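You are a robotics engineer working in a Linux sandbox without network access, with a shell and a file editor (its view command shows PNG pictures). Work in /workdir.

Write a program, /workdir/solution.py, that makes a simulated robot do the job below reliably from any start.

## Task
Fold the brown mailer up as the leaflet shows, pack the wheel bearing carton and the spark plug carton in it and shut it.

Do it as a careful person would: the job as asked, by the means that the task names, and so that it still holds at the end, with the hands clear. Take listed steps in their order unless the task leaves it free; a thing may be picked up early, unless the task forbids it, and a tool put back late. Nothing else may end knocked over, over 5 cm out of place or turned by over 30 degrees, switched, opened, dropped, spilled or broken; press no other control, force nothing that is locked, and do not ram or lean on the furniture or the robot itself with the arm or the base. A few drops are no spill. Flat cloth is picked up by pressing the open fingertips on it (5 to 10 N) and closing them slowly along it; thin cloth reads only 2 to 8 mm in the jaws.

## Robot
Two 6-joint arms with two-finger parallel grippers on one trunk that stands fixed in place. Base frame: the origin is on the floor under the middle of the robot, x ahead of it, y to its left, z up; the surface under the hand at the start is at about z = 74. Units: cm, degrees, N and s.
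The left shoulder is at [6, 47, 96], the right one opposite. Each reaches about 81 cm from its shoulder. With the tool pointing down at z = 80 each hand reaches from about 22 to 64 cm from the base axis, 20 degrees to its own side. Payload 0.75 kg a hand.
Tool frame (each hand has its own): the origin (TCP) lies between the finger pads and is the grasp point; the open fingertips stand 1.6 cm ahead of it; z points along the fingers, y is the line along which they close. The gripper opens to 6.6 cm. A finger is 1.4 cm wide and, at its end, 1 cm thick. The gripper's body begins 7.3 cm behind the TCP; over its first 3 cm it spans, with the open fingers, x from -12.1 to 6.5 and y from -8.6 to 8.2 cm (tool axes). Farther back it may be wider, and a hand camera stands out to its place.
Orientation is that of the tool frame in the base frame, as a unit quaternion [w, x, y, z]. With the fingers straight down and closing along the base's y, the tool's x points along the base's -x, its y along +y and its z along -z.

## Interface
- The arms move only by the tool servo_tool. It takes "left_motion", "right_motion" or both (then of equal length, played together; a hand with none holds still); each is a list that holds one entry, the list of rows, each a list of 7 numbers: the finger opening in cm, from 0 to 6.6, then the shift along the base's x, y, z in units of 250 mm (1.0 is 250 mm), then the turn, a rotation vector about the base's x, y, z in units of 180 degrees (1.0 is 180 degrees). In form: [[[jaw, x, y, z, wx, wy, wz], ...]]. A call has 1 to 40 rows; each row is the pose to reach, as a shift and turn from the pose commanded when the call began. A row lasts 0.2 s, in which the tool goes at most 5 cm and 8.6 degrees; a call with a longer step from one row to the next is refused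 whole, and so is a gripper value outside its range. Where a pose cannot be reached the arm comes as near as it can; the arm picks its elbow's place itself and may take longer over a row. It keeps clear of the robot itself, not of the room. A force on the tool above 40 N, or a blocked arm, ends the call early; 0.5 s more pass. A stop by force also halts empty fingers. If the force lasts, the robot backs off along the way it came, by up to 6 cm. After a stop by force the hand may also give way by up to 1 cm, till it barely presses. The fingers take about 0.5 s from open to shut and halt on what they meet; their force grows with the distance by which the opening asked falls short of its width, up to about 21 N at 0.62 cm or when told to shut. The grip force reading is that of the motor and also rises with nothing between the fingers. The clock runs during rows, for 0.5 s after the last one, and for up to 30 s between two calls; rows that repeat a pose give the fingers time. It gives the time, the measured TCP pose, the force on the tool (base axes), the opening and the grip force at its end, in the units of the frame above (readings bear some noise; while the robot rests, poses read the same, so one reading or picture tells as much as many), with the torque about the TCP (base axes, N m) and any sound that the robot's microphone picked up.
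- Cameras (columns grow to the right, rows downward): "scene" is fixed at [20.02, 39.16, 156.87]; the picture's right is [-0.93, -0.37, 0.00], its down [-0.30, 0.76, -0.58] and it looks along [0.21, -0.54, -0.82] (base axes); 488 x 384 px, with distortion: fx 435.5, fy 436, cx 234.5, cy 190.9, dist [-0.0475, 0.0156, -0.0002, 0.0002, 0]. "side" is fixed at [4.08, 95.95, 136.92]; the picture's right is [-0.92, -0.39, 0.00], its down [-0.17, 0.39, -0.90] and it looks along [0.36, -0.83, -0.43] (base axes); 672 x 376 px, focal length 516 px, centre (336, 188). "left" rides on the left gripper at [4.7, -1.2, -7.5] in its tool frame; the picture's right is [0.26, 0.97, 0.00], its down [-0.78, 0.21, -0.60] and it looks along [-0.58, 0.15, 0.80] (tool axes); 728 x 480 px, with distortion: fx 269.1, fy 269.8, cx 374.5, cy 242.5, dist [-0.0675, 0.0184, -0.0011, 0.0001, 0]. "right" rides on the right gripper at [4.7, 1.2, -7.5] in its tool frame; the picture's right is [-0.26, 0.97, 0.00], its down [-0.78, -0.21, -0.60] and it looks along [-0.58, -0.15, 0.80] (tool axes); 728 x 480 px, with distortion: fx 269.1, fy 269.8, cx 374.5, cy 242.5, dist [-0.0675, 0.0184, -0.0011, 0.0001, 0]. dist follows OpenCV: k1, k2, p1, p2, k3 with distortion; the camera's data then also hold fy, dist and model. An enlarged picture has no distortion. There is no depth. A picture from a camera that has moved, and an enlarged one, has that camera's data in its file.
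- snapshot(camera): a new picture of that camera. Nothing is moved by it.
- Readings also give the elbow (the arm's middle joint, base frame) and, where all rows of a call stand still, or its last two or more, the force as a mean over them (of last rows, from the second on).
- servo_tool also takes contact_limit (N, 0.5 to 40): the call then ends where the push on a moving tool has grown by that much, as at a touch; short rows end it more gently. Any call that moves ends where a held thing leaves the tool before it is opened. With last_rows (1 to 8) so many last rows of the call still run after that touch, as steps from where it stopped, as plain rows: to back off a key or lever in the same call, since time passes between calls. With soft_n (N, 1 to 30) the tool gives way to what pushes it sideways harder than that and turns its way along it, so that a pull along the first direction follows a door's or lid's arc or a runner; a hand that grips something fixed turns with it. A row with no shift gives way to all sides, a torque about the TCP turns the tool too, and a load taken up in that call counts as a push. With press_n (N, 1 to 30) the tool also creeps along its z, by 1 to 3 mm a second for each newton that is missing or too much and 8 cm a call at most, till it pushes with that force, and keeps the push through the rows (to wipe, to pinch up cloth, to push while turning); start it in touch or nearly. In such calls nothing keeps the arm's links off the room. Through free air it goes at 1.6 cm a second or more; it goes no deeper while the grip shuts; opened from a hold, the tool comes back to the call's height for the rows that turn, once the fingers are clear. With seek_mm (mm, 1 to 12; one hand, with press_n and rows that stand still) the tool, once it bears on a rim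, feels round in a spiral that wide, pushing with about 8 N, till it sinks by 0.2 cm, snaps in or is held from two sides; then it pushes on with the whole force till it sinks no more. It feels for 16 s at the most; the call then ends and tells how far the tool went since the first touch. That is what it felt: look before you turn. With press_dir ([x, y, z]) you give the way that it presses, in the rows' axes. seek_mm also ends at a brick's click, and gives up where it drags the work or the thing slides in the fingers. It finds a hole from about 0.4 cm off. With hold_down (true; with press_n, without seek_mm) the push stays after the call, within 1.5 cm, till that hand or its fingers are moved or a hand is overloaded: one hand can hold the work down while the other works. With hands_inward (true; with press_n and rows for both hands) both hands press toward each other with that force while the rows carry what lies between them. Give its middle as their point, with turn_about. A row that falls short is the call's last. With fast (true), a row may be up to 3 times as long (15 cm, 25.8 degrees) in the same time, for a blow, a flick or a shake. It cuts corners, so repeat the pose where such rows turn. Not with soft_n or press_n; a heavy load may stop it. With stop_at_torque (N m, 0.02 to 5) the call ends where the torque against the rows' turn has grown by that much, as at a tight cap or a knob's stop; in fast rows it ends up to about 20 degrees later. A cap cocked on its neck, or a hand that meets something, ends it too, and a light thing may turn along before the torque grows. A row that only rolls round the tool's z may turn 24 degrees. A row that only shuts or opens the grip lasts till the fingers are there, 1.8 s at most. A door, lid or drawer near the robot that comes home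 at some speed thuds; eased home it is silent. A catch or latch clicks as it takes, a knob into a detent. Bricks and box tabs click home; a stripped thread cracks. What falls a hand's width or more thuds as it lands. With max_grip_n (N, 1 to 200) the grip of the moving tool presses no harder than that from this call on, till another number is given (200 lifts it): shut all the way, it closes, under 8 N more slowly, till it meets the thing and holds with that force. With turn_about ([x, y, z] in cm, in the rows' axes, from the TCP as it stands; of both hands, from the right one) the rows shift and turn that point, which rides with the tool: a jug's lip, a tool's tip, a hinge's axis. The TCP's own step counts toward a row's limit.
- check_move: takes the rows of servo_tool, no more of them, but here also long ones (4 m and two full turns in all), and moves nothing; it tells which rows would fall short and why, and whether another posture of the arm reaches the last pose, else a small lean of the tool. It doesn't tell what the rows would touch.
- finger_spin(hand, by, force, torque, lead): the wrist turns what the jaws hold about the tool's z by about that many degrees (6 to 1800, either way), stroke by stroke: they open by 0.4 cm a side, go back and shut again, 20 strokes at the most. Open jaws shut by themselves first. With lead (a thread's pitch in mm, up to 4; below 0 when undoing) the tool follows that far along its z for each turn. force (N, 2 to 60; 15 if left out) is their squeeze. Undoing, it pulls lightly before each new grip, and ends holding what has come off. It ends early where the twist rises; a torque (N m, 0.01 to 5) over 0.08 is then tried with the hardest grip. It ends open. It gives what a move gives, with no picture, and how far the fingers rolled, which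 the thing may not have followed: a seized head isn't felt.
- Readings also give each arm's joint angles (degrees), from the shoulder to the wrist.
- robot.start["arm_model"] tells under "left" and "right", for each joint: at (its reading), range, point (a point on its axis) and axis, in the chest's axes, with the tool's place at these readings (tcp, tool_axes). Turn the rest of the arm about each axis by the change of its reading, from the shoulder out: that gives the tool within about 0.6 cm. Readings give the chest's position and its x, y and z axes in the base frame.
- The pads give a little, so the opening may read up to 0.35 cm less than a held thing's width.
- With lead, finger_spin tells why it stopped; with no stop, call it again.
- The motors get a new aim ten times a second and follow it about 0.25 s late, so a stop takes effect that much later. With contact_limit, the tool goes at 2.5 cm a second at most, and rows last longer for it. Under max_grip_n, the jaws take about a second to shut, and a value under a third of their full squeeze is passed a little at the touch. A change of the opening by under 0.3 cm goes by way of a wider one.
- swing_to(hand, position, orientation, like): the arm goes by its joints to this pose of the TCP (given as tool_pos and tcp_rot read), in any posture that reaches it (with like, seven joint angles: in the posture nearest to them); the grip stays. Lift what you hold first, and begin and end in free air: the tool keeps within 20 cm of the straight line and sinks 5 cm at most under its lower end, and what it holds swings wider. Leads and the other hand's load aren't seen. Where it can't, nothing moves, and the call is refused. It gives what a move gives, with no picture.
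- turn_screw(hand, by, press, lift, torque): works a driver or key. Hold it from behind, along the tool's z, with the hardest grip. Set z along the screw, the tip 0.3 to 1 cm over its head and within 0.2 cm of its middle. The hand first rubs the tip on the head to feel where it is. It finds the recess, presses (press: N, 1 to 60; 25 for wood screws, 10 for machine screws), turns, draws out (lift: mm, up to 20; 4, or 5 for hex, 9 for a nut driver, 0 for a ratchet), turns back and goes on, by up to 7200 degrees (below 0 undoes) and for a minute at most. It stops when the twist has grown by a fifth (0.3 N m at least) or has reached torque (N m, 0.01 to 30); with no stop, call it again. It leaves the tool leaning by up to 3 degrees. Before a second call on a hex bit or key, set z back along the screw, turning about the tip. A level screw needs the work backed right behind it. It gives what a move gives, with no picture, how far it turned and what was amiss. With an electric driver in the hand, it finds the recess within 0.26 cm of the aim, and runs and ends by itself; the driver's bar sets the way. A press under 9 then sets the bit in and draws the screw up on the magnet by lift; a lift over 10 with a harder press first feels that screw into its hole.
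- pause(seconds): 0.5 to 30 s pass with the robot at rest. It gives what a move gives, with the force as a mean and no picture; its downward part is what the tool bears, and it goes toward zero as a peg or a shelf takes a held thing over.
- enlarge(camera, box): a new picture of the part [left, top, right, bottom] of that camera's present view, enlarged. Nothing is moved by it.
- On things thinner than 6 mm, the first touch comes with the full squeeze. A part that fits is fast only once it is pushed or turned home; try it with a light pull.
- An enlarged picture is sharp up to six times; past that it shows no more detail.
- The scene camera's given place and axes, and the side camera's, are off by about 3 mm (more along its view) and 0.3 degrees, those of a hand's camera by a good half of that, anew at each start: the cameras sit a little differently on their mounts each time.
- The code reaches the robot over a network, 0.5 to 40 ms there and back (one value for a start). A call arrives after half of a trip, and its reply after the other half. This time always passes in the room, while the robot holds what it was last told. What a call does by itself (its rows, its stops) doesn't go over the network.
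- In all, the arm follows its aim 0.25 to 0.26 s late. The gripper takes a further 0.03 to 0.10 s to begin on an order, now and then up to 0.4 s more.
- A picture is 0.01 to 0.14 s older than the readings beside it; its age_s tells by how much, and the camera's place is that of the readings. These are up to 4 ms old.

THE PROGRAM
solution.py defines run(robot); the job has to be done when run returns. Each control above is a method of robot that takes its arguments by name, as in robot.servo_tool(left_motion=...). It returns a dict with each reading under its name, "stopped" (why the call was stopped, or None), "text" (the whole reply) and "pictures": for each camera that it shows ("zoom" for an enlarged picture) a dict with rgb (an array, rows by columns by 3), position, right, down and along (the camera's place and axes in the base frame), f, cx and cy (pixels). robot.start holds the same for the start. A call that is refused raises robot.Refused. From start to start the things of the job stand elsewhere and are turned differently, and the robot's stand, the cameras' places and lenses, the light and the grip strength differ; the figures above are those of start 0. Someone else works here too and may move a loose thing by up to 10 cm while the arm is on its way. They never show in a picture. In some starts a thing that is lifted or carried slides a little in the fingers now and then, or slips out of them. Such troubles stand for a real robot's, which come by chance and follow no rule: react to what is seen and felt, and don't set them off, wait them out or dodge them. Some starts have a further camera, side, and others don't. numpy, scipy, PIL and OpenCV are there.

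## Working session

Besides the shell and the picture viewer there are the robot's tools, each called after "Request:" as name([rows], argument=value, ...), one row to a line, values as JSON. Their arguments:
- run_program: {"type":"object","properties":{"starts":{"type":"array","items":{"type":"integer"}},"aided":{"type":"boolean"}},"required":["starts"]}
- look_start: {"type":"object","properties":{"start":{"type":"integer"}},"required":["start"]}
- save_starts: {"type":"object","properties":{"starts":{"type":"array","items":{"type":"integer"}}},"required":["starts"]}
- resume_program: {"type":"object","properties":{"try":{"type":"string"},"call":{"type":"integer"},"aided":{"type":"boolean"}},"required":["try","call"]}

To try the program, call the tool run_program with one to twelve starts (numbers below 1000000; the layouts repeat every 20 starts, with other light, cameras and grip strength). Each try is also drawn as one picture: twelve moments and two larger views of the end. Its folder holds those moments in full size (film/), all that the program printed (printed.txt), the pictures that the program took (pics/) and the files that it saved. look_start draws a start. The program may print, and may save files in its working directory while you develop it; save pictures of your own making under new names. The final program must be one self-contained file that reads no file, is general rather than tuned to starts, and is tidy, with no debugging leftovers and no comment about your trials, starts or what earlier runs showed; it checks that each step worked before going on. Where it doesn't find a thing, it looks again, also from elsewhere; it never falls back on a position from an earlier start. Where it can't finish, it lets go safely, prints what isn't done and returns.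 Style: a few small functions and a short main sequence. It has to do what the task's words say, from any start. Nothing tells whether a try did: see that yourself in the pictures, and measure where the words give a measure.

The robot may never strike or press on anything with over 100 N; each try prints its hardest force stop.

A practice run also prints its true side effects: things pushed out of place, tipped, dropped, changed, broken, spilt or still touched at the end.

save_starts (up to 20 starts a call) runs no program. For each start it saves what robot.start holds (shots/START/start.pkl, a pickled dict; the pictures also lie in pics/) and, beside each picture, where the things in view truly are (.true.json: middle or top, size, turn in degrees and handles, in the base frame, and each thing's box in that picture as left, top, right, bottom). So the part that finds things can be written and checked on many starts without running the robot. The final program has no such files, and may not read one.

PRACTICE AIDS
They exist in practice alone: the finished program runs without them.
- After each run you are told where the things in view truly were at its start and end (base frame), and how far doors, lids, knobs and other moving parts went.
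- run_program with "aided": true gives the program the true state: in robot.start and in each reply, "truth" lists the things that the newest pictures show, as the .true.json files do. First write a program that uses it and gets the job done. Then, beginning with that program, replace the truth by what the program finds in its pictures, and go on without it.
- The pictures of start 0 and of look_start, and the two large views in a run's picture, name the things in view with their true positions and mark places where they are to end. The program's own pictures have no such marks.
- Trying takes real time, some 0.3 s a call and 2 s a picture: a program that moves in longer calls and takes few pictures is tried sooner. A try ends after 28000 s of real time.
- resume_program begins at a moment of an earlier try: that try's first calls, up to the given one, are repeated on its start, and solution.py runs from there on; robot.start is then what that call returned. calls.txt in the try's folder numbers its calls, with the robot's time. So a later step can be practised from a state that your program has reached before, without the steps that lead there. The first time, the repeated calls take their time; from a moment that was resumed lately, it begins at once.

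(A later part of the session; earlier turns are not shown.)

```bash
cd /workdir && cat src/a_geometry.py src/b_vision.py
```

```text
"""Fold the brown mailer, pack the two cartons in it and shut it.

Lengths are in cm and angles in degrees. A pose is (point, rotation matrix) of the middle between
the fingertips. Mailer coordinates: u to its right, v toward the lid, z up, from the middle of its base.
"""
import re
from collections import namedtuple
from contextlib import suppress
from functools import partial
from itertools import product

import cv2
import numpy as np
from scipy.spatial.transform import Rotation

A = np.array
UP = A([0, 0, 1.0])
TABLE = 74.0
TIP = 1.6
SIDE = {'left': 1, 'right': -1}
HAND = {-1: 'left', 1: 'right'}
FLANGE = A([[0, 0, 1.0], [0, 1, 0], [-1, 0, 0]])


class Failed(Exception):
    """A step that could not be done."""


def norm(v):
    return np.linalg.norm(v, axis=-1)


def unit(v):
    return A(v, float) / norm(v)


def cs(angle):
    return np.cos(np.radians(angle)), np.sin(np.radians(angle))


def wrap(angle, period=360):
    return (angle + period / 2) % period - period / 2


def rot(vector):
    """Rotation matrix of a rotation vector."""
    return cv2.Rodrigues(np.radians(A(vector, float)))[0]


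def rotvec(R):
    return Rotation.from_matrix(R).as_rotvec(degrees=True)


def rx(angle):
    return rot([angle, 0, 0])


def ry(angle):
    return rot([0, angle, 0])


def rz(angle):
    return rot([0, 0, angle])


def frame(z, x):
    """Tool axes with the fingers along z and the camera side toward x."""
    z = unit(z)
    x = unit(A(x, float) - z * np.dot(x, z))
    return np.c_[x, np.cross(z, x), z]


def hom(p, R):
    T = np.eye(4)
    T[:3, :3], T[:3, 3] = R, p
    return T


def apply(T, points):
    return A(points, float) @ T[:3, :3].T + T[:3, 3]


def shoulder(hand):
    return A([6, 47.0 * SIDE[hand], 96])


def chain(hand, q):
    """Shoulder, elbow, wrist, joint axes and tool axes at joint angles q."""
    s = SIDE[hand]
    R1 = rz(-s * q[0])
    R3 = R1 @ ry(q[1] + q[2] - 90)
    R4 = R3 @ rx(-s * q[3])
    R = R4 @ ry(q[4]) @ rx(-s * q[5]) @ FLANGE
    elbow = shoulder(hand) + R1 @ ry(q[1]) @ [6, 0, 30]
    axes = A([-s * UP, R1[:, 1], R1[:, 1], -s * R3[:, 0], R4[:, 1], -s * R[:, 2]])
    return shoulder(hand), elbow, elbow + 30 * R3[:, 0], axes, R


def forward(hand, q):
    _, _, wrist, _, R = chain(hand, q)
    return wrist + (20 + TIP) * R[:, 2], R


def stretch(hand, p, R):
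    """Vector from the shoulder to the wrist."""
    return p - (20 + TIP) * R[:, 2] - shoulder(hand)


def inverse(hand, p, R):
    s, d, upper = SIDE[hand], stretch(hand, p, R), np.hypot(6, 30)
    span, heading = norm(d), np.degrees(np.arctan2(d[1], d[0]))
    cosines = [(span ** 2 + 36) / (2 * upper * span), (span ** 2 - upper ** 2 - 900) / (60 * upper)]
    lift, bend = np.degrees(np.arccos(np.clip(cosines, -1, 1)))
    q1, q2 = 78.69 - np.degrees(np.arcsin(d[2] / span)) - lift, bend + 11.31
    M = (rz(heading) @ ry(q1 + q2 - 90)).T @ R @ FLANGE.T
    wrist = [-s * np.arctan2(M[1, 0], -M[2, 0]), np.arccos(np.clip(M[0, 0], -1, 1)), -s * np.arctan2(M[0, 1], M[0, 2])]
    return np.r_[-s * heading, q1, q2, np.degrees(wrist)]


def strain(hand, p, R):
    """Near zero for a pose that the arm reaches with ease, and with the gripper clear of the robot's stand."""
    q, corners = inverse(hand, p, R), A([corner for box in hand_boxes(0)[:3] for corner in product(*box)]) @ R.T + p
    excess = [norm(stretch(hand, p, R)) - 57.5, (abs(q[5]) - 140) / 10, (abs(q[3]) - 100) / 10, (q[4] - 115) / 3,
              (25 - q[4]) / 5, 3 * np.minimum(19.5 - corners[:, 0], 85 - corners[:, 2]).max()]
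    return np.maximum(excess, 0).sum() + abs(q[5]) / 500


def natural(hand, p, lean=0):
    """Tool axes with an unrolled wrist and the fingers leaning away from the shoulder."""
    out = unit((p - shoulder(hand)) * [1, 1, 0])
    return rot(np.cross(out, UP) * lean) @ frame(-UP, -out)


def hand_boxes(jaw):
    """The gripper as boxes in tool axes: camera, body, fingers."""
    boxes = [((2.3, 6.5), (-2.6, 2.6), (-11.5, -8.7)), ((-2.3, 2.3), (-8, 8), (-11.3, -8.8)),
             ((-12.1, -7), (-2.3, 2.3), (-15, -10.8)), ((-7, 2.3), (-3, 3), (-15, -12)), ((-4, 4), (-4, 4), (-25, -12))]
    for s, (z0, z1, x, y) in product((-1, 1), ((-1.5, 0, .7, 1), (-3.2, -1.5, 1.3, 1.6), (-5, -3.2, 2, 2.4), (-8.8, -5, 2.8, 2.8))):
        boxes.append(((-x, x), sorted((s * jaw / 2, s * (jaw / 2 + y))), (z0, z1)))
    return A(boxes)


# The mailer's panels: parent, a point of the crease, the crease's axis and the outline in the flat blank.
THICK = 0.16


def mirrored(half):
    return half + [(-u, v) for u, v in half[::-1]]


def blank_panels():
    panels = {
        'base': (None, (0, 0), (1, 0), mirrored([(8.58, -4.6), (8.58, 4.6)])),
        'front': ('base', (0, -4.6), (-1, 0), mirrored([(.01, -9.4), (.6, -9.6), (.95, -10), (1.08, -10.45), (8.34, -10.45), (8.34, -4.6)])),
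        'back': ('base', (0, 4.6), (1, 0), mirrored([(8.34, 4.6), (8.34, 10.5)])),
        'lid': ('back', (0, 10.5), (1, 0), mirrored([(7.77, 10.5), (7.77, 19.45)])),
        'tuck': ('lid', (0, 19.45), (1, 0), mirrored([(7.36, 19.45), (7.36, 22.6), (7.18, 23.5), (6.7, 24.2), (6, 24.65), (5.2, 24.8)]))}
    for s, side in HAND.items():
        for name, parent, u, outline in (
                ('outer', 'base', 8.58, [(8.58, -4.65), (14.47, -4.65), (14.47, 4.65), (8.58, 4.65)]),
                ('top', side + ' outer', 14.47, [(14.47, -4.38), (14.96, -4.36), (14.96, 4.36), (14.47, 4.38)]),
                ('inner', side + ' top', 14.96, [(14.96, -4.36), (20.62, -4.08), (20.62, 4.08), (14.96, 4.36)]),
                ('front ear', 'front', 8.34, [(8.34, -10.3), (10, -10.22), (12.47, -8.75), (12.47, -5.2), (12.05, -4.8), (8.34, -4.8)]),
                ('back ear', 'back', 8.34, [(8.34, 4.8), (12.05, 4.8), (12.47, 5.2), (12.47, 8.75), (10, 10.22), (8.34, 10.3)]),
                ('wing', 'lid', 7.77, [(7.77, 10.7), (8.6, 10.85), (9.5, 11.2), (10.3, 11.7), (11.2, 12.4), (12, 13.3),
                                       (12.82, 14.45), (12.82, 17.15), (7.77, 18.95)])):
            panels[f'{side} {name}'] = (parent, (s * u, 0), (0, -s), [(s * a, b) for a, b in outline][::s])
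    return panels


PANELS = blank_panels()
CREASES = list(PANELS)[1:]


def place(state):
    """Each panel's transform from blank to base coordinates; state holds x, y, yaw and the creases' angles."""
    T = {'base': hom([state['x'], state['y'], TABLE + THICK / 2], rz(state['yaw']))}
    for name in CREASES:
        parent, at, axis, _ = PANELS[name]
        R, at = rot(A([*axis, 0]) * state.get(name, 0)), A([*at, 0])
        T[name] = T[parent] @ hom(at - R @ at, R)
    return T


def edge_points(name, spacing):
    """Points along a panel's outline, each with the outline's direction."""
    corners = A([(u, v, 0) for u, v in PANELS[name][3]])
    return [(a + (b - a) * t, unit(b - a)) for a, b in zip(corners, np.roll(corners, -1, 0))
            for t in np.linspace(0, 1, int(norm(b - a) / spacing) + 1, endpoint=False)]


EDGE_PANEL, EDGE, ALONG = map(A, zip(*[(i, *e) for i, name in enumerate(PANELS) for e in edge_points(name, .5)]))
RIM_PANEL, RIM, _ = map(A, zip(*[(i, *e) for i, name in enumerate(PANELS) for e in edge_points(name, 3)]))


def in_room(state, points, panel=EDGE_PANEL):
    """Blank points, each on its panel, in base coordinates."""
    T = A(list(place(state).values()))[panel]
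    return np.einsum('nij,nj->ni', T[:, :3, :3], points) + T[:, :3, 3]


# Seeing

Carton = namedtuple('Carton', 'middle yaw size')


def reading(reply, hand):
    w, x, y, z = reply[hand + '_tcp_rot']
    R = Rotation.from_quat([x, y, z, w]).as_matrix()
    return A(reply[hand + '_tool_pos']) + TIP * R[:, 2], R


def sample(image, xy):
    """Interpolated values at pixel positions, NaN outside the picture."""
    flat = np.nan_to_num(xy).reshape(len(xy), -1, 2).astype('f')
    values = cv2.remap(image, flat[..., 0], flat[..., 1], cv2.INTER_LINEAR, borderValue=(np.nan,) * 3)
    return values.reshape(xy.shape[:-1] + image.shape[2:])


def cardness(rgb):
    return (rgb[..., 0] - .6 * rgb[..., 1] - .4 * rgb[..., 2]) / (rgb.sum(-1) + 25)


def new_calibration():
    """Per camera its mounting error and the cardness of table and card; per arm its joints' errors."""
    keys = [*SIDE, *(camera + ' mount' for camera in ('scene', 'side', *SIDE))]
    return {key: np.zeros(6) for key in keys}


class View:
    """One picture with the robot's posture at that moment."""

    def __init__(self, camera, picture, reply, cal):
        self.camera, self.picture = camera, picture
        self.joints = {hand: inverse(hand, *reading(reply, hand)) for hand in SIDE}
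        self.jaws = {hand: reply[hand + '_opening'] for hand in SIDE}
        self.mount = hom(picture['position'], np.c_[picture['right'], picture['down'], picture['along']])
        if camera in SIDE:
            self.mount = np.linalg.inv(hom(*reading(reply, camera))) @ self.mount
        self.rgb = cv2.GaussianBlur(picture['rgb'].astype('f'), (0, 0), .7)
        self.update(cal)

    def pose(self, cal):
        error = cal[self.camera + ' mount']
        T = self.mount @ hom(error[:3], rot(error[3:]))
        return hom(*forward(self.camera, self.joints[self.camera] + cal[self.camera])) @ T if self.camera in SIDE else T

    def update(self, cal):
        """Work out the camera's place, the robot's pixels and how much each pixel looks like card (0 to 1)."""
        self.T, colour = self.pose(cal), cardness(self.rgb)
        self.robot = self.robot_mask(cal)
        table = np.median(colour)
        table, card = cal.get(self.camera + ' colours', (table, table + .12))
        share = (colour - table) / (card - table)
        self.card = np.clip(np.minimum(share, 2.8 - share), 0, 1).astype('f')
        self.evidence = cv2.resize((2 * self.card - 1) * (1 - self.robot), None, fx=.25, fy=.25, interpolation=cv2.INTER_AREA)

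    def project(self, points, T=None):
        T, c = self.T if T is None else T, self.picture
        d = (points - T[:3, 3]) @ T[:3, :3]
        x, y = (d[..., i] / np.maximum(d[..., 2], .5) for i in (0, 1))
        k1, k2, p1, p2, _ = c.get('dist', np.zeros(5))
        r = np.minimum(x * x + y * y, 4)
        g = 1 + k1 * r + k2 * r * r
        x, y = x * g + 2 * p1 * x * y + p2 * (r + 2 * x * x), y * g + p1 * (r + 2 * y * y) + 2 * p2 * x * y
        return np.clip(np.stack([x * c['f'] + c['cx'], y * c.get('fy', c['f']) + c['cy']], -1), -1e4, 1e4)

    def rays(self, pixels):
        c = self.picture
        K = A([[c['f'], 0, c['cx']], [0, c.get('fy', c['f']), c['cy']], [0, 0, 1]], float)
        xy = cv2.undistortPoints(A(pixels, float).reshape(-1, 1, 2), K, A(c.get('dist', np.zeros(5)), float))[:, 0]
        return np.c_[xy, np.ones(len(xy))] @ self.T[:3, :3].T

    def robot_mask(self, cal):
        height, width = self.rgb.shape[:2]
        grid = np.stack(np.meshgrid(np.arange(3, width, 6), np.arange(3, height, 6)), -1)
        rays, solids = self.rays(grid), [(np.eye(4), A([((-20, 19), (-60, 60), (80, 84))]))]
        for hand, q in self.joints.items():
            base, elbow, wrist, axes, _ = chain(hand, q + cal[hand])
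            own = int(hand == self.camera)
            boxes = hand_boxes(self.jaws[hand])[own:] + A([-1, 1]) * (.15 if own else .7)
            solids.append((hom(*forward(hand, q + cal[hand])), boxes))
            for a, b in ((base - 13 * UP, base), (base, elbow), (elbow, wrist)):
                solids.append((hom(a, frame(b - a, axes[1])), A([((-5, 5), (-6, 6), (-4, norm(b - a) + 4))])))
        hit = np.zeros(len(rays), bool)
        for T, boxes in solids:
            origin, slopes = (self.T[:3, 3] - T[:3, 3]) @ T[:3, :3], 1 / (rays @ T[:3, :3] + 1e-9)
            for box in boxes:
                a, b = (box[:, 0] - origin) * slopes, (box[:, 1] - origin) * slopes
                hit |= np.maximum(np.minimum(a, b).max(1), 0) < np.maximum(a, b).min(1)
        mask = cv2.dilate(hit.reshape(grid.shape[:2]).astype('f'), np.ones((2, 2)))
        return cv2.resize(mask, (width, height))

    def render(self, state, T=None, scale=1):
        """The mailer's silhouette."""
        T, room = self.T if T is None else T, in_room(state, RIM, RIM_PANEL) if isinstance(state, dict) else state
        mask = np.zeros(np.round(A(self.rgb.shape[:2]) * scale).astype(int), np.uint8)
        ahead = (room - T[:3, 3]) @ T[:3, 2] > 1
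        pixels = np.round(((self.project(room[ahead], T) + .5) * scale - .5) * 8).astype(np.int32)
        cuts = np.searchsorted(RIM_PANEL[ahead], range(len(PANELS) + 1))
        for start, end in zip(cuts, cuts[1:]):
            if end > start + 2:
                cv2.fillPoly(mask, [pixels[start:end]], 1, shift=3)
        return mask

    def contour(self, state, T):
        """The edge points that lie on the silhouette: panel, blank point, pixel and outward normal."""
        inner = EDGE + ALONG * .1
        room = in_room(state, inner)
        middle, ahead, beside, above = (self.project(in_room(state, inner + d), T) for d in
                                        (0, ALONG * .05, np.cross(ALONG, UP) * .05, UP * .05))
        normal = (ahead - middle)[:, ::-1] * [1, -1]
        normal *= (np.sign(((beside - middle) * normal).sum(1)) / (norm(normal) + 1e-9))[:, None]
        points = inner + np.sign(((above - middle) * normal).sum(1))[:, None] * UP * THICK / 2
        pixels = self.project(in_room(state, points), T)
        outside = pixels[:, None] + normal[:, None] * A([2, 4, 6])[:, None]
        covered = sample(self.render(state, T, 2).astype('f'), outside * 2 + .5).max(1) + sample(self.robot, outside).max(1)
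        keep = (covered == 0) & ((room - T[:3, 3]) @ T[:3, 2] > 3)
        return EDGE_PANEL[keep], points[keep], pixels[keep], normal[keep]

    def match(self, state, T, reach):
        """The contour's points, each moved to the strongest card edge within reach (pixels)."""
        panel, points, pixels, normal = self.contour(state, T)
        if not len(panel):
            return panel, points, pixels, normal
        steps, k = np.arange(-reach - 3, reach + 4), np.arange(len(panel))
        line = pixels[:, None] + normal[:, None] * steps[:, None]
        card = sample(self.card, line)
        drop = (card[:, 1:-5] + card[:, 2:-4] - card[:, 4:-2] - card[:, 5:-1]) / 2
        drop = np.nan_to_num(drop * (sample(self.robot, line)[:, 6:] == 0))
        best = np.argmax(drop * (1 - .4 * (steps[3:-3] / reach) ** 2), 1)
        i = np.clip(best, 1, 2 * reach - 1)
        bend = np.minimum(drop[k, i - 1] - 2 * drop[k, i] + drop[k, i + 1], -1e-6)
        shift = i - reach + np.clip((drop[k, i - 1] - drop[k, i + 1]) / 2 / bend, -1, 1)
        keep = (drop[k, best] > .25) & (best == i)
        return panel[keep], points[keep], (pixels + normal * shift[:, None])[keep], normal[keep]

    def pixel_size(self, point):
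        return norm(point - self.T[:3, 3]) / self.picture['f']


def fit(views, known, spread, reaches):
    """Adjust the entries of known (mailer state and calibration) that spread names, so that the silhouettes fit.

    Returns the adjusted entries and the share of the expected contour that was found."""
    sigma = np.concatenate([np.atleast_1d(s) for s in spread.values()])
    cuts = np.cumsum([np.size(s) for s in spread.values()])[:-1]

    def varied(x):
        parts = np.split(x * sigma, cuts)
        return {**known, **{key: known[key] + d.reshape(np.shape(known[key])) for key, d in zip(spread, parts)}}

    def misses(x, found):
        now = varied(x)
        panel, points, pixels, normal = map(np.concatenate, zip(*found))
        rooms = np.split(in_room(now, points, panel), np.cumsum([len(f[0]) for f in found])[:-1])
        return ((np.concatenate([v.project(r, v.pose(now)) for v, r in zip(views, rooms)]) - pixels) * normal).sum(1)

    x = np.zeros(len(sigma))
    for reach in reaches:
        now = varied(x)
        found = [v.match(now, v.pose(now), reach) for v in views]
        miss = misses(x, found)
        slope = np.stack([(misses(x + d * 1e-3, found) - miss) * 1e3 for d in np.eye(len(x))], 1)
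        step = 0 * x
        for widen in np.linspace(3, 1, 10):
            scale = max(reach / 6, 1) * widen
            weight = .1 / (scale ** 2 + (miss + slope @ step) ** 2)
            step = -np.linalg.solve(slope.T * weight @ slope + np.eye(len(x)), slope.T @ (weight * miss) + x)
        x = x + step
    now = varied(x)
    expected = sum(len(v.contour(now, v.pose(now))[0]) for v in views)
    return now, (abs(misses(x, found)) < 2).sum() / (expected + 20)


def search(views, expected, changed):
    """The state near the expected one whose silhouettes cover most card and least table."""
    middle = A([expected['x'], expected['y'], TABLE + 4])
    areas = [(4 * view.pixel_size(middle)) ** 2 for view in views]

    def score(state):
        room, change = in_room(state, RIM, RIM_PANEL), {key: abs(state[key] - expected[key]) for key in state}
        doubt = min(3 * np.hypot(change['x'], change['y']) + change['yaw'] / 2, 20)
        doubt += sum(min(change[name] / 12, 4) if name in changed else min(change[name] / 3, 10) for name in CREASES)
        return sum(area * np.vdot(view.render(room, scale=.25), view.evidence) for view, area in zip(views, areas)) - doubt

    state, names = expected, CREASES
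    for steps in ((8, 4, 4, 2, 2, 1), (1, 1, .5)):
        for step in steps:
            moves = [move for move in product((0, -step, step), repeat=3) if np.count_nonzero(move) <= 1 + (step > 2)]
            state = max(({**state, 'x': state['x'] + x, 'y': state['y'] + y, 'yaw': state['yaw'] + 4 * turn} for x, y, turn in moves), key=score)
        for name in names:
            angles = range(0 if PANELS[name][0] == 'base' else -24, 145, 12)
            angles = [expected[name], *(angle for angle in angles if name in changed or abs(angle - expected[name]) > 15)]
            state = max(({**state, name: angle} for angle in angles), key=score)
        names = [name for name in CREASES if state[name] != expected[name]]
    return state


def measure(views, expected, cal, changed):
    """The mailer's state, and the share of its contour that was found."""
    state = search(views, expected, changed)
    spread = {'x': .7, 'y': .7, 'yaw': 3, **{name: 8 if name in changed or state[name] != expected[name] else 2 for name in CREASES}}
    for view in views:
        spread[view.camera + ' mount'] = np.repeat((.06, .2) if view.camera in SIDE else (.03, .04), 3)
    known, agreement = fit(views, {**cal, **state}, spread, (12, 6, 3))
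    return {key: float(known[key]) for key in state}, agreement


def ear_stands_out(view, state, name):
    """An ear before other card has no silhouette, so this goes by the brightness along its free edge."""
    free = (EDGE_PANEL == [*PANELS].index(name)) & (abs(EDGE[:, :2]) > [8.8, 5.2]).all(1)

    def contrast(angle):
        T = place({**state, name: angle})[name]
        at, ahead = (view.project(apply(T, EDGE[free] + d * ALONG[free])) for d in (0, .05))
        normal = (ahead - at)[:, ::-1] * [1, -1] / norm(ahead - at)[:, None]
        shade = np.log(sample(view.rgb, at[:, None] + normal[:, None] * np.arange(-2, 3)[:, None]).sum(-1) + 30)
        return np.nan_to_num(np.minimum(np.ptp(shade, axis=1) / .2, 1), nan=.5).mean()

    return max(map(contrast, range(-10, 66, 3))) > max(map(contrast, range(77, 108, 3))) + .35


def find_blank(views):
    """Search the table for the flat blank; returns its state and the share of it that was seen."""
    xs, ys = np.arange(0, 85, .5), np.arange(-50, 50, .5)
    ground = np.stack([*np.meshgrid(xs, ys), np.full((len(ys), len(xs)), TABLE)], -1)
    votes = 0
    for view in views:
        evidence = np.maximum(2 * view.card - 1, view.robot - 1)
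        votes = votes + np.nan_to_num(sample(evidence, view.project(ground))) * ((ground - view.T[:3, 3]) @ view.T[:3, 2] > 1)
    votes, best = np.clip(votes, -1, 1).astype('f'), (-1e9,)
    for yaw in range(-180, 180, 3):
        corners, shape = in_room({'x': 27, 'y': 27, 'yaw': yaw}, EDGE)[:, :2] * 2, np.zeros((109, 109), 'f')
        for i in range(len(PANELS)):
            cv2.fillPoly(shape, [np.round(corners[EDGE_PANEL == i]).astype(np.int32)], 1)
        score = cv2.filter2D(votes, -1, shape, borderType=cv2.BORDER_CONSTANT) / shape.sum()
        row, column = np.unravel_index(score.argmax(), score.shape)
        best = max(best, (score.max(), xs[column], ys[row], yaw))
    return dict(dict.fromkeys(CREASES, 0.0), x=best[1], y=best[2], yaw=float(best[3])), best[0]


def learn_colours(views, state, cal):
    """Note for each camera how table and card look in it."""
    for camera in {view.camera for view in views}:
        table, card = [], []
        for view in (v for v in views if v.camera == camera):
            mask, colour, free = view.render(state), cardness(view.rgb), view.robot == 0
            table.append(colour[free & (cv2.dilate(mask, np.ones((25, 25))) > cv2.dilate(mask, np.ones((7, 7))))])
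            card.append(colour[free & (cv2.erode(mask, np.ones((5, 5))) > 0)])
        table, card = np.concatenate(table), np.concatenate(card)
        if min(len(table), len(card)) > 200 and np.median(card) > np.median(table) + .05:
            cal[camera + ' colours'] = (np.median(table), np.median(card))
    for view in views:
        view.update(cal)


def calibrate(views, state, cal):
    """Fit the joints' and cameras' errors to pictures of the flat blank; returns the state and how well all agree."""
    spread = {'x': 2, 'y': 2, 'yaw': 4}
    for camera in sorted({view.camera for view in views}):
        spread[camera + ' mount'] = np.full(6, .15 if camera in SIDE else .3)
        if camera in SIDE:
            spread[camera] = A([.6, .5, .5, 1.8, 1.8, 2.5])
    for reaches in ((40, 30, 20, 12), (12, 6, 4, 3)):
        zero = new_calibration()
        known, agreement = fit(views, {**cal, **state}, spread, reaches)
        state = {key: known[key] for key in state}
        cal.update({key: known[key] for key in zero})
        for view in views:
            view.update(cal)
        learn_colours(views, state, cal)
    return state, agreement


def blueness(rgb):
    return np.clip((rgb[..., 2] - rgb[..., 0]) / (rgb.sum(-1) + 25) / .08 - 1, 0, 1)


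def redness(rgb):
    red, green, blue = np.moveaxis(rgb, -1, 0)
    return np.clip((red - green - np.maximum(green - blue, 0)) / (rgb.sum(-1) + 25) / .08 - .6, 0, 1)


def carton_score(views, marks, size, poses):
    """For each pose (x, y, yaw) of a carton: how well the marked pixels fill its outline, and its top's edges show."""
    half, height = A(size[:2]) / 2, size[2]
    rim, out = map(A, zip(*[((side + t * side[::-1]) * half, side) for side in A([(-1, 0), (1, 0), (0, -1), (0, 1)])
                            for t in np.linspace(-.85, .85, int(half @ abs(side[::-1])) + 3)]))
    points = np.concatenate([np.c_[rim + d * out, np.full(len(rim), TABLE + z)] for z in (height, 0) for d in (-.2, .2)])
    (x, y, _), (c, s) = points.T, cs(poses[:, 2:])
    room, score = np.stack(np.broadcast_arrays(poses[:, :1] + c * x - s * y, poses[:, 1:2] + s * x + c * y, points[:, 2]), -1), 0
    for view, mark in zip(views, marks):
        pixels = view.project(room)
        inner, outer, *_ = np.split(np.log(sample(view.rgb, pixels) + 15), 4, 1)
        top, beside_top, foot, beside_foot = np.split(sample(mark, pixels), 4, 1)
        each = np.minimum(norm(inner - outer), .4) + (top + foot - np.minimum(beside_top, beside_foot)) / 2
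        score = score + np.nan_to_num(each, nan=.5).mean(1) * min(.06 / view.pixel_size(room[0, 0]), 1) ** .5
    return score


def table_grid(height):
    return np.stack([*np.meshgrid(np.arange(19, 72, .5), np.arange(-46, 13, .5)), np.full((118, 106), TABLE + height)], -1)


def spot_carton(views, size, tint):
    """The place where a carton's colour shows most, or None."""
    ground, votes = table_grid(size[2]), 0
    for view in views:
        pixels = view.project(ground)
        votes = votes + np.nan_to_num(np.maximum(sample(tint(view.rgb), pixels) - .15, -.15) * (1 - sample(view.robot, pixels)))
    votes = cv2.GaussianBlur(votes, (0, 0), 2.2)
    return ground.reshape(-1, 3)[votes.argmax()] if votes.max() > .15 else None


def find_carton(views, size, tint, expected=None):
    """A carton's place, or None. Its colour tells where to look; where glare hides that, the expected place does."""
    spot = spot_carton(views, size, tint)
    if spot is None and expected is None:
        return None
    ground, marks, pose = table_grid(0), [], (expected if spot is None else spot) * [1, 1, 0]
    for view in views:
        pale = np.where(view.robot > 0, np.nan, np.log(view.rgb.min(-1) + 15))
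        around = sample(pale, view.project(ground[norm(ground[..., :2] - pose[:2]) < 9]))
        table = np.nanmedian(around) if np.isfinite(around).any() else np.inf
        marks.append(np.minimum(2 * tint(view.rgb) + np.maximum((pale - table) / .15 - .8, 0), 1))
    for shift, turn, n in ((3.5, 90, 15), (3, 15, 13), (.5, 8, 7), (.15, 3, 7)):
        poses = pose + A(list(product(*(np.linspace(-d, d, n) for d in (shift, shift, turn)))))
        pose = poses[carton_score(views, marks, size, poses).argmax()]
    return Carton(A([*pose[:2], TABLE]), pose[2], size)
```

```bash
cd /workdir && cat src/c_motion.py src/d_things.py
```

```text
# Moving

def subdivide(paths, step, turn):
    """Paths of (point, axes, jaw), cut alike into rows no longer than step and turn."""
    rows = [[] for _ in paths]
    for legs in zip(*(zip(path, path[1:]) for path in paths)):
        moves = [(b[0] - a[0], rotvec(b[1] @ a[1].T)) for a, b in legs]
        n = int(max(max(norm(shift) / step, norm(spin) / turn) for shift, spin in moves)) + 1
        for row, (a, b), (shift, spin) in zip(rows, legs, moves):
            row += [(a[0] + t * shift, rot(t * spin) @ a[1], b[2]) for t in np.arange(1, n + 1) / n]
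    return rows


def bulge(R, direction=UP):
    """How far the shut fingertips stand out from their middle in a direction."""
    return .6 * abs(direction @ R[:, 0]) + .9 * abs(direction @ R[:, 1])


class Arm:
    """One arm. It makes up for its joints' errors, sag and friction, so that the fingertips go where they are told."""

    def __init__(self, cell, hand):
        self.cell, self.hand, self.slack, self.height = cell, hand, np.zeros(6), 0
        self.aside, self.load = A([35, 21 * SIDE[hand], TABLE + 22]), None
        self.command, self.jaw = reading(cell.reply, hand), np.clip(cell.reply[hand + '_opening'], 0, 6.6)
        self.read(1)
        self.reset()

    def reset(self):
        self.goal, self.aim = self.pose(), self.joints

    def pose(self):
        p, R = forward(self.hand, self.joints + self.cell.cal[self.hand])
        return p + self.height * UP, R

    def friction(self, q):
        """Per joint, how far friction and weight keep it from its command."""
        out = norm((chain(self.hand, q)[2] - shoulder(self.hand))[:2])
        return A([.2, .34 + .019 * out, .42, .18, .3, .22]), A([0, .06 + .0305 * out, .27, 0, 0, 0])

    def command_for(self, q, slack):
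        play, sag = self.friction(q)
        return forward(self.hand, q + play * slack - sag)

    def read(self, trust):
        """Take in the last reply; the motors' torques tell where the command lies."""
        reply, hand = self.cell.reply, self.hand
        self.joints, self.opening = inverse(hand, *reading(reply, hand)), reply[hand + '_opening']
        base, elbow, wrist, axes, _ = chain(hand, self.joints)
        levers = (wrist - A([base, base, elbow, wrist, wrist, wrist])) / 100
        torque = ((np.cross(levers, reply[hand + '_force']) + reply[hand + '_torque']) * axes).sum(1)
        slack = self.slack.copy()
        slack[[1, 2, 4]] = (A([.8, .1, 0]) - torque[[1, 2, 4]]) / [2 * self.friction(self.joints)[0][1], 1.3, .29]
        (p, R), (p0, R0) = self.command_for(self.joints, slack), self.command
        self.command = p0 + trust * (p - p0), rot(trust * rotvec(R @ R0.T)) @ R0

    def complete(self, poses, length):
        """The path from the present goal on; what a pose leaves out stays as it is."""
        path = [(*self.goal, self.jaw)]
        for pose in poses:
            pose = pose if isinstance(pose, tuple) else (pose,)
            path.append(tuple(old if new is None else new for old, new in zip(path[-1], (*pose, None, None))))
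        return path + path[-1:] * (length + 1 - len(path))

    def commands(self, plan, fine):
        """The commands that lead along a plan; a fine move first takes up the joints' friction."""
        commands = []
        for p, R, jaw in plan:
            q = inverse(self.hand, p - self.height * UP, R) - self.cell.cal[self.hand]
            slack = np.clip(self.slack + (q - self.aim) / .05, -1, 1)
            if fine and not commands:
                commands.append((*self.command_for(self.aim, .85 * slack + .15 * self.slack), jaw))
            commands.append((*self.command_for(q, slack), jaw))
            self.slack, self.aim = slack, q
        return commands

    def row(self, p, R, jaw):
        p0, R0 = self.command
        shift = p - p0 - TIP * (R - R0)[:, 2]
        return [float(np.clip(jaw, 0, 6.6)), *(shift / 25).tolist(), *(rotvec(R @ R0.T) / 180).tolist()]

    def go(self, *poses, **options):
        self.cell.move({self: poses}, **options)

    def work(self, *poses, step=.5, **options):
        """Move slowly, in touch with something."""
        self.go(*poses, step=step, touching=True, **options)

    def grip(self, jaw):
        self.work((None, None, jaw), (None, None, jaw))

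    def reach(self, *pose, step=1):
        """Go to a pose close by, and correct until the fingertips are there."""
        self.go(pose, step=step)
        for _ in range(3):
            if norm(self.goal[0] - self.pose()[0]) > .1:
                self.go(self.goal)

    def travel(self, p, R, jaw, over=0):
        """Go to a pose through free air, at least over cm above the table, turning the way the joints turn."""
        (start, R0), floor = self.goal, TABLE + over
        start, end = (np.r_[point[:2], max(point[2], floor)] for point in (start, p))
        q0, q1 = inverse(self.hand, start, R0), inverse(self.hand, end, R)
        parts = np.linspace(0, 1, int(abs(q1 - q0).max() / 25) + 2)[1:]
        way = [(start + t * (end - start), forward(self.hand, q0 + t * (q1 - q0))[1], jaw) for t in parts]
        self.go(start, *way, (p, R), step=3.5, turn=8)

    def touch(self, p, depth):
        """From 3 cm above, press on a point of the table or the card."""
        for height in (1.6, .7):
            self.go(p + height * UP, step=.7)
        self.work(p - depth * UP, step=.4)

    def withdraw(self, length, jaw=3):
        """Open, and back off along the fingers."""
        p, R = self.goal
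        self.go((p, R, jaw), (p, R, jaw), p - length * R[:, 2])

    def turn_aside(self, R, jaw):
        """Take on other axes at the waiting place, where the hand has room to turn."""
        if norm(self.goal[0] - self.aside) > .1:
            self.travel(self.aside, self.goal[1], self.jaw, 10)
        if norm(rotvec(R @ self.goal[1].T)) > 1:
            self.travel(self.aside, R, jaw)

    def watch(self):
        """Wait at the side, with the camera on the mailer."""
        self.turn_aside(rx(-24 * SIDE[self.hand]) @ frame(-UP, [0, SIDE[self.hand], 0]), 6.6)


class Cell:
    """The robot's arms and cameras."""

    def __init__(self, robot):
        self.robot, self.reply, self.cal, self.clicks = robot, robot.start, new_calibration(), 0
        self.fixed = {name: picture for name, picture in robot.start['pictures'].items() if name not in SIDE}
        self.left, self.right = Arm(self, 'left'), Arm(self, 'right')
        self.arm = {-1: self.left, 1: self.right}

    def call(self, control, **arguments):
        try:
            self.reply = {**self.reply, **getattr(self.robot, control)(**arguments)}
        except self.robot.Refused as refusal:
            raise Failed(f'{control} was refused: {refusal}')
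        self.clicks += any(line.startswith('heard') and 'click' in line for line in self.reply['text'].splitlines())
        return self.reply

    def move(self, paths, step=2, turn=6.5, touching=False, **options):
        """Play the arms' paths together. Card that slips between touching fingers does not end the move."""
        length = max(map(len, paths.values()))
        plans = subdivide([arm.complete(poses, length) for arm, poses in paths.items()], step, turn)
        pending = [arm.commands(plan, step < 1) for arm, plan in zip(paths, plans)]
        while pending[0]:
            pending = subdivide([[(*arm.command, arm.jaw), *rest] for arm, rest in zip(paths, pending)], 4.7, 8.4)
            motions = {arm.hand + '_motion': [[arm.row(*pose) for pose in rest[:40]]] for arm, rest in zip(paths, pending)}
            reply = self.call('servo_tool', **motions, **options)
            slip = touching and re.search(r'row (\d+).*held thing left', reply['stopped'] or '')
            done = int(slip[1]) if slip else 40
            lost = bool(reply['stopped']) or 'short by' in reply['text']
            for arm, rest, plan in zip(paths, pending, plans):
                arm.command, arm.jaw, arm.goal = rest[:done][-1][:2], rest[:done][-1][2], plan[-1][:2]
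                arm.slack = arm.slack * (not lost)
                arm.read(1 if lost else 0 if touching else .5)
                if reply['stopped'] and not slip:
                    arm.reset()
                elif lost or not touching:
                    arm.aim = arm.joints
            if reply['stopped'] and not slip:
                raise Failed(reply['stopped'])
            pending = [rest[done:] for rest in pending]

    def wait(self, seconds):
        self.call('pause', seconds=seconds)

    def view(self, camera, point=None, radius=25):
        """A new picture; that of a fixed camera is enlarged round a point, if one is given."""
        if camera in SIDE or point is None:
            return View(camera, self.call('snapshot', camera=camera)['pictures'][camera], self.reply, self.cal)
        whole = View(camera, self.fixed[camera], self.reply, self.cal)
        size = A(whole.rgb.shape[1::-1])
        half = size / 2 * min(1, 2 * radius / whole.pixel_size(point) / size[1])
        middle = np.clip(whole.project(point), half, size - half)
        box = np.r_[middle - half, middle + half].astype(int).tolist()
        return View(camera, self.call('enlarge', camera=camera, box=box)['pictures']['zoom'], self.reply, self.cal)

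    def views(self, point=None, radius=25, hands=SIDE):
        return [self.view(camera, point, radius) for camera in (*self.fixed, *hands)]


# The things

HOME, HEADING = A([35.2, 0, TABLE]), -90
CARTONS = {'wheel bearing carton': ((4.3, 4.3, 1.6), blueness), 'spark plug carton': ((8.8, 2.2, 2.0), redness)}


class Mailer:
    """Where the mailer is and how far its creases are bent."""

    def __init__(self, cell):
        self.cell, self.state, self.holder, self.clicks_before = cell, {}, 0, {}

    def __getitem__(self, key):
        return self.state[key]

    def way(self, *direction):
        return rz(self['yaw']) @ unit(direction)

    def at(self, u, v, z=0):
        return A([self['x'], self['y'], TABLE]) + rz(self['yaw']) @ [u, v, z]

    def panel(self, name, angles={}, **more):
        return place({**self.state, **angles, **more})[name]

    def holds(self, point):
        return point is not None and (abs((point - self.at(0, 0)) @ rz(self['yaw'])) < [8.5, 5.5, 3]).all()

    def look(self, angles={}, **more):
        """Measure the state anew, given what is expected to have changed; returns how far the mailer had moved."""
        self.state.update(angles, **more)
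        hands, flat = [hand for s, hand in HAND.items() if s != self.holder], self['back'] < 30
        before = A([self.at(-9, 0), self.at(9, 0)])
        self.measure(self.cell.views(self.at(0, 3.5, 0 if flat else 7), 27 if flat else 21, hands), {**angles, **more})
        return norm(A([self.at(-9, 0), self.at(9, 0)]) - before).max()

    def look_around(self):
        """Measure the whole state anew, from several places if need be; both hands must be free."""
        views = []
        for shift in ([0, 0, 0], [9, 0, 2], [-7, 0, 2]):
            for arm in self.cell.arm.values():
                arm.go(arm.aside + shift, step=3)
            views += self.cell.views()
            with suppress(Failed):
                return self.measure(views, CREASES)
            if self['back'] < 30:
                self.state.update({key: value for key, value in find_blank(views)[0].items() if key not in CREASES})
        self.measure(views, CREASES)

    def measure(self, views, changed):
        state, agreement = measure(views, self.state, self.cell.cal, changed)
        if agreement < .55:
            raise Failed('the mailer is not seen well enough')
        self.state = state

    def require(self, name, low, high=180):
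        if not low <= self[name] <= high:
            raise Failed(f'the {name} crease stands at {self[name]:.0f} degrees')
```

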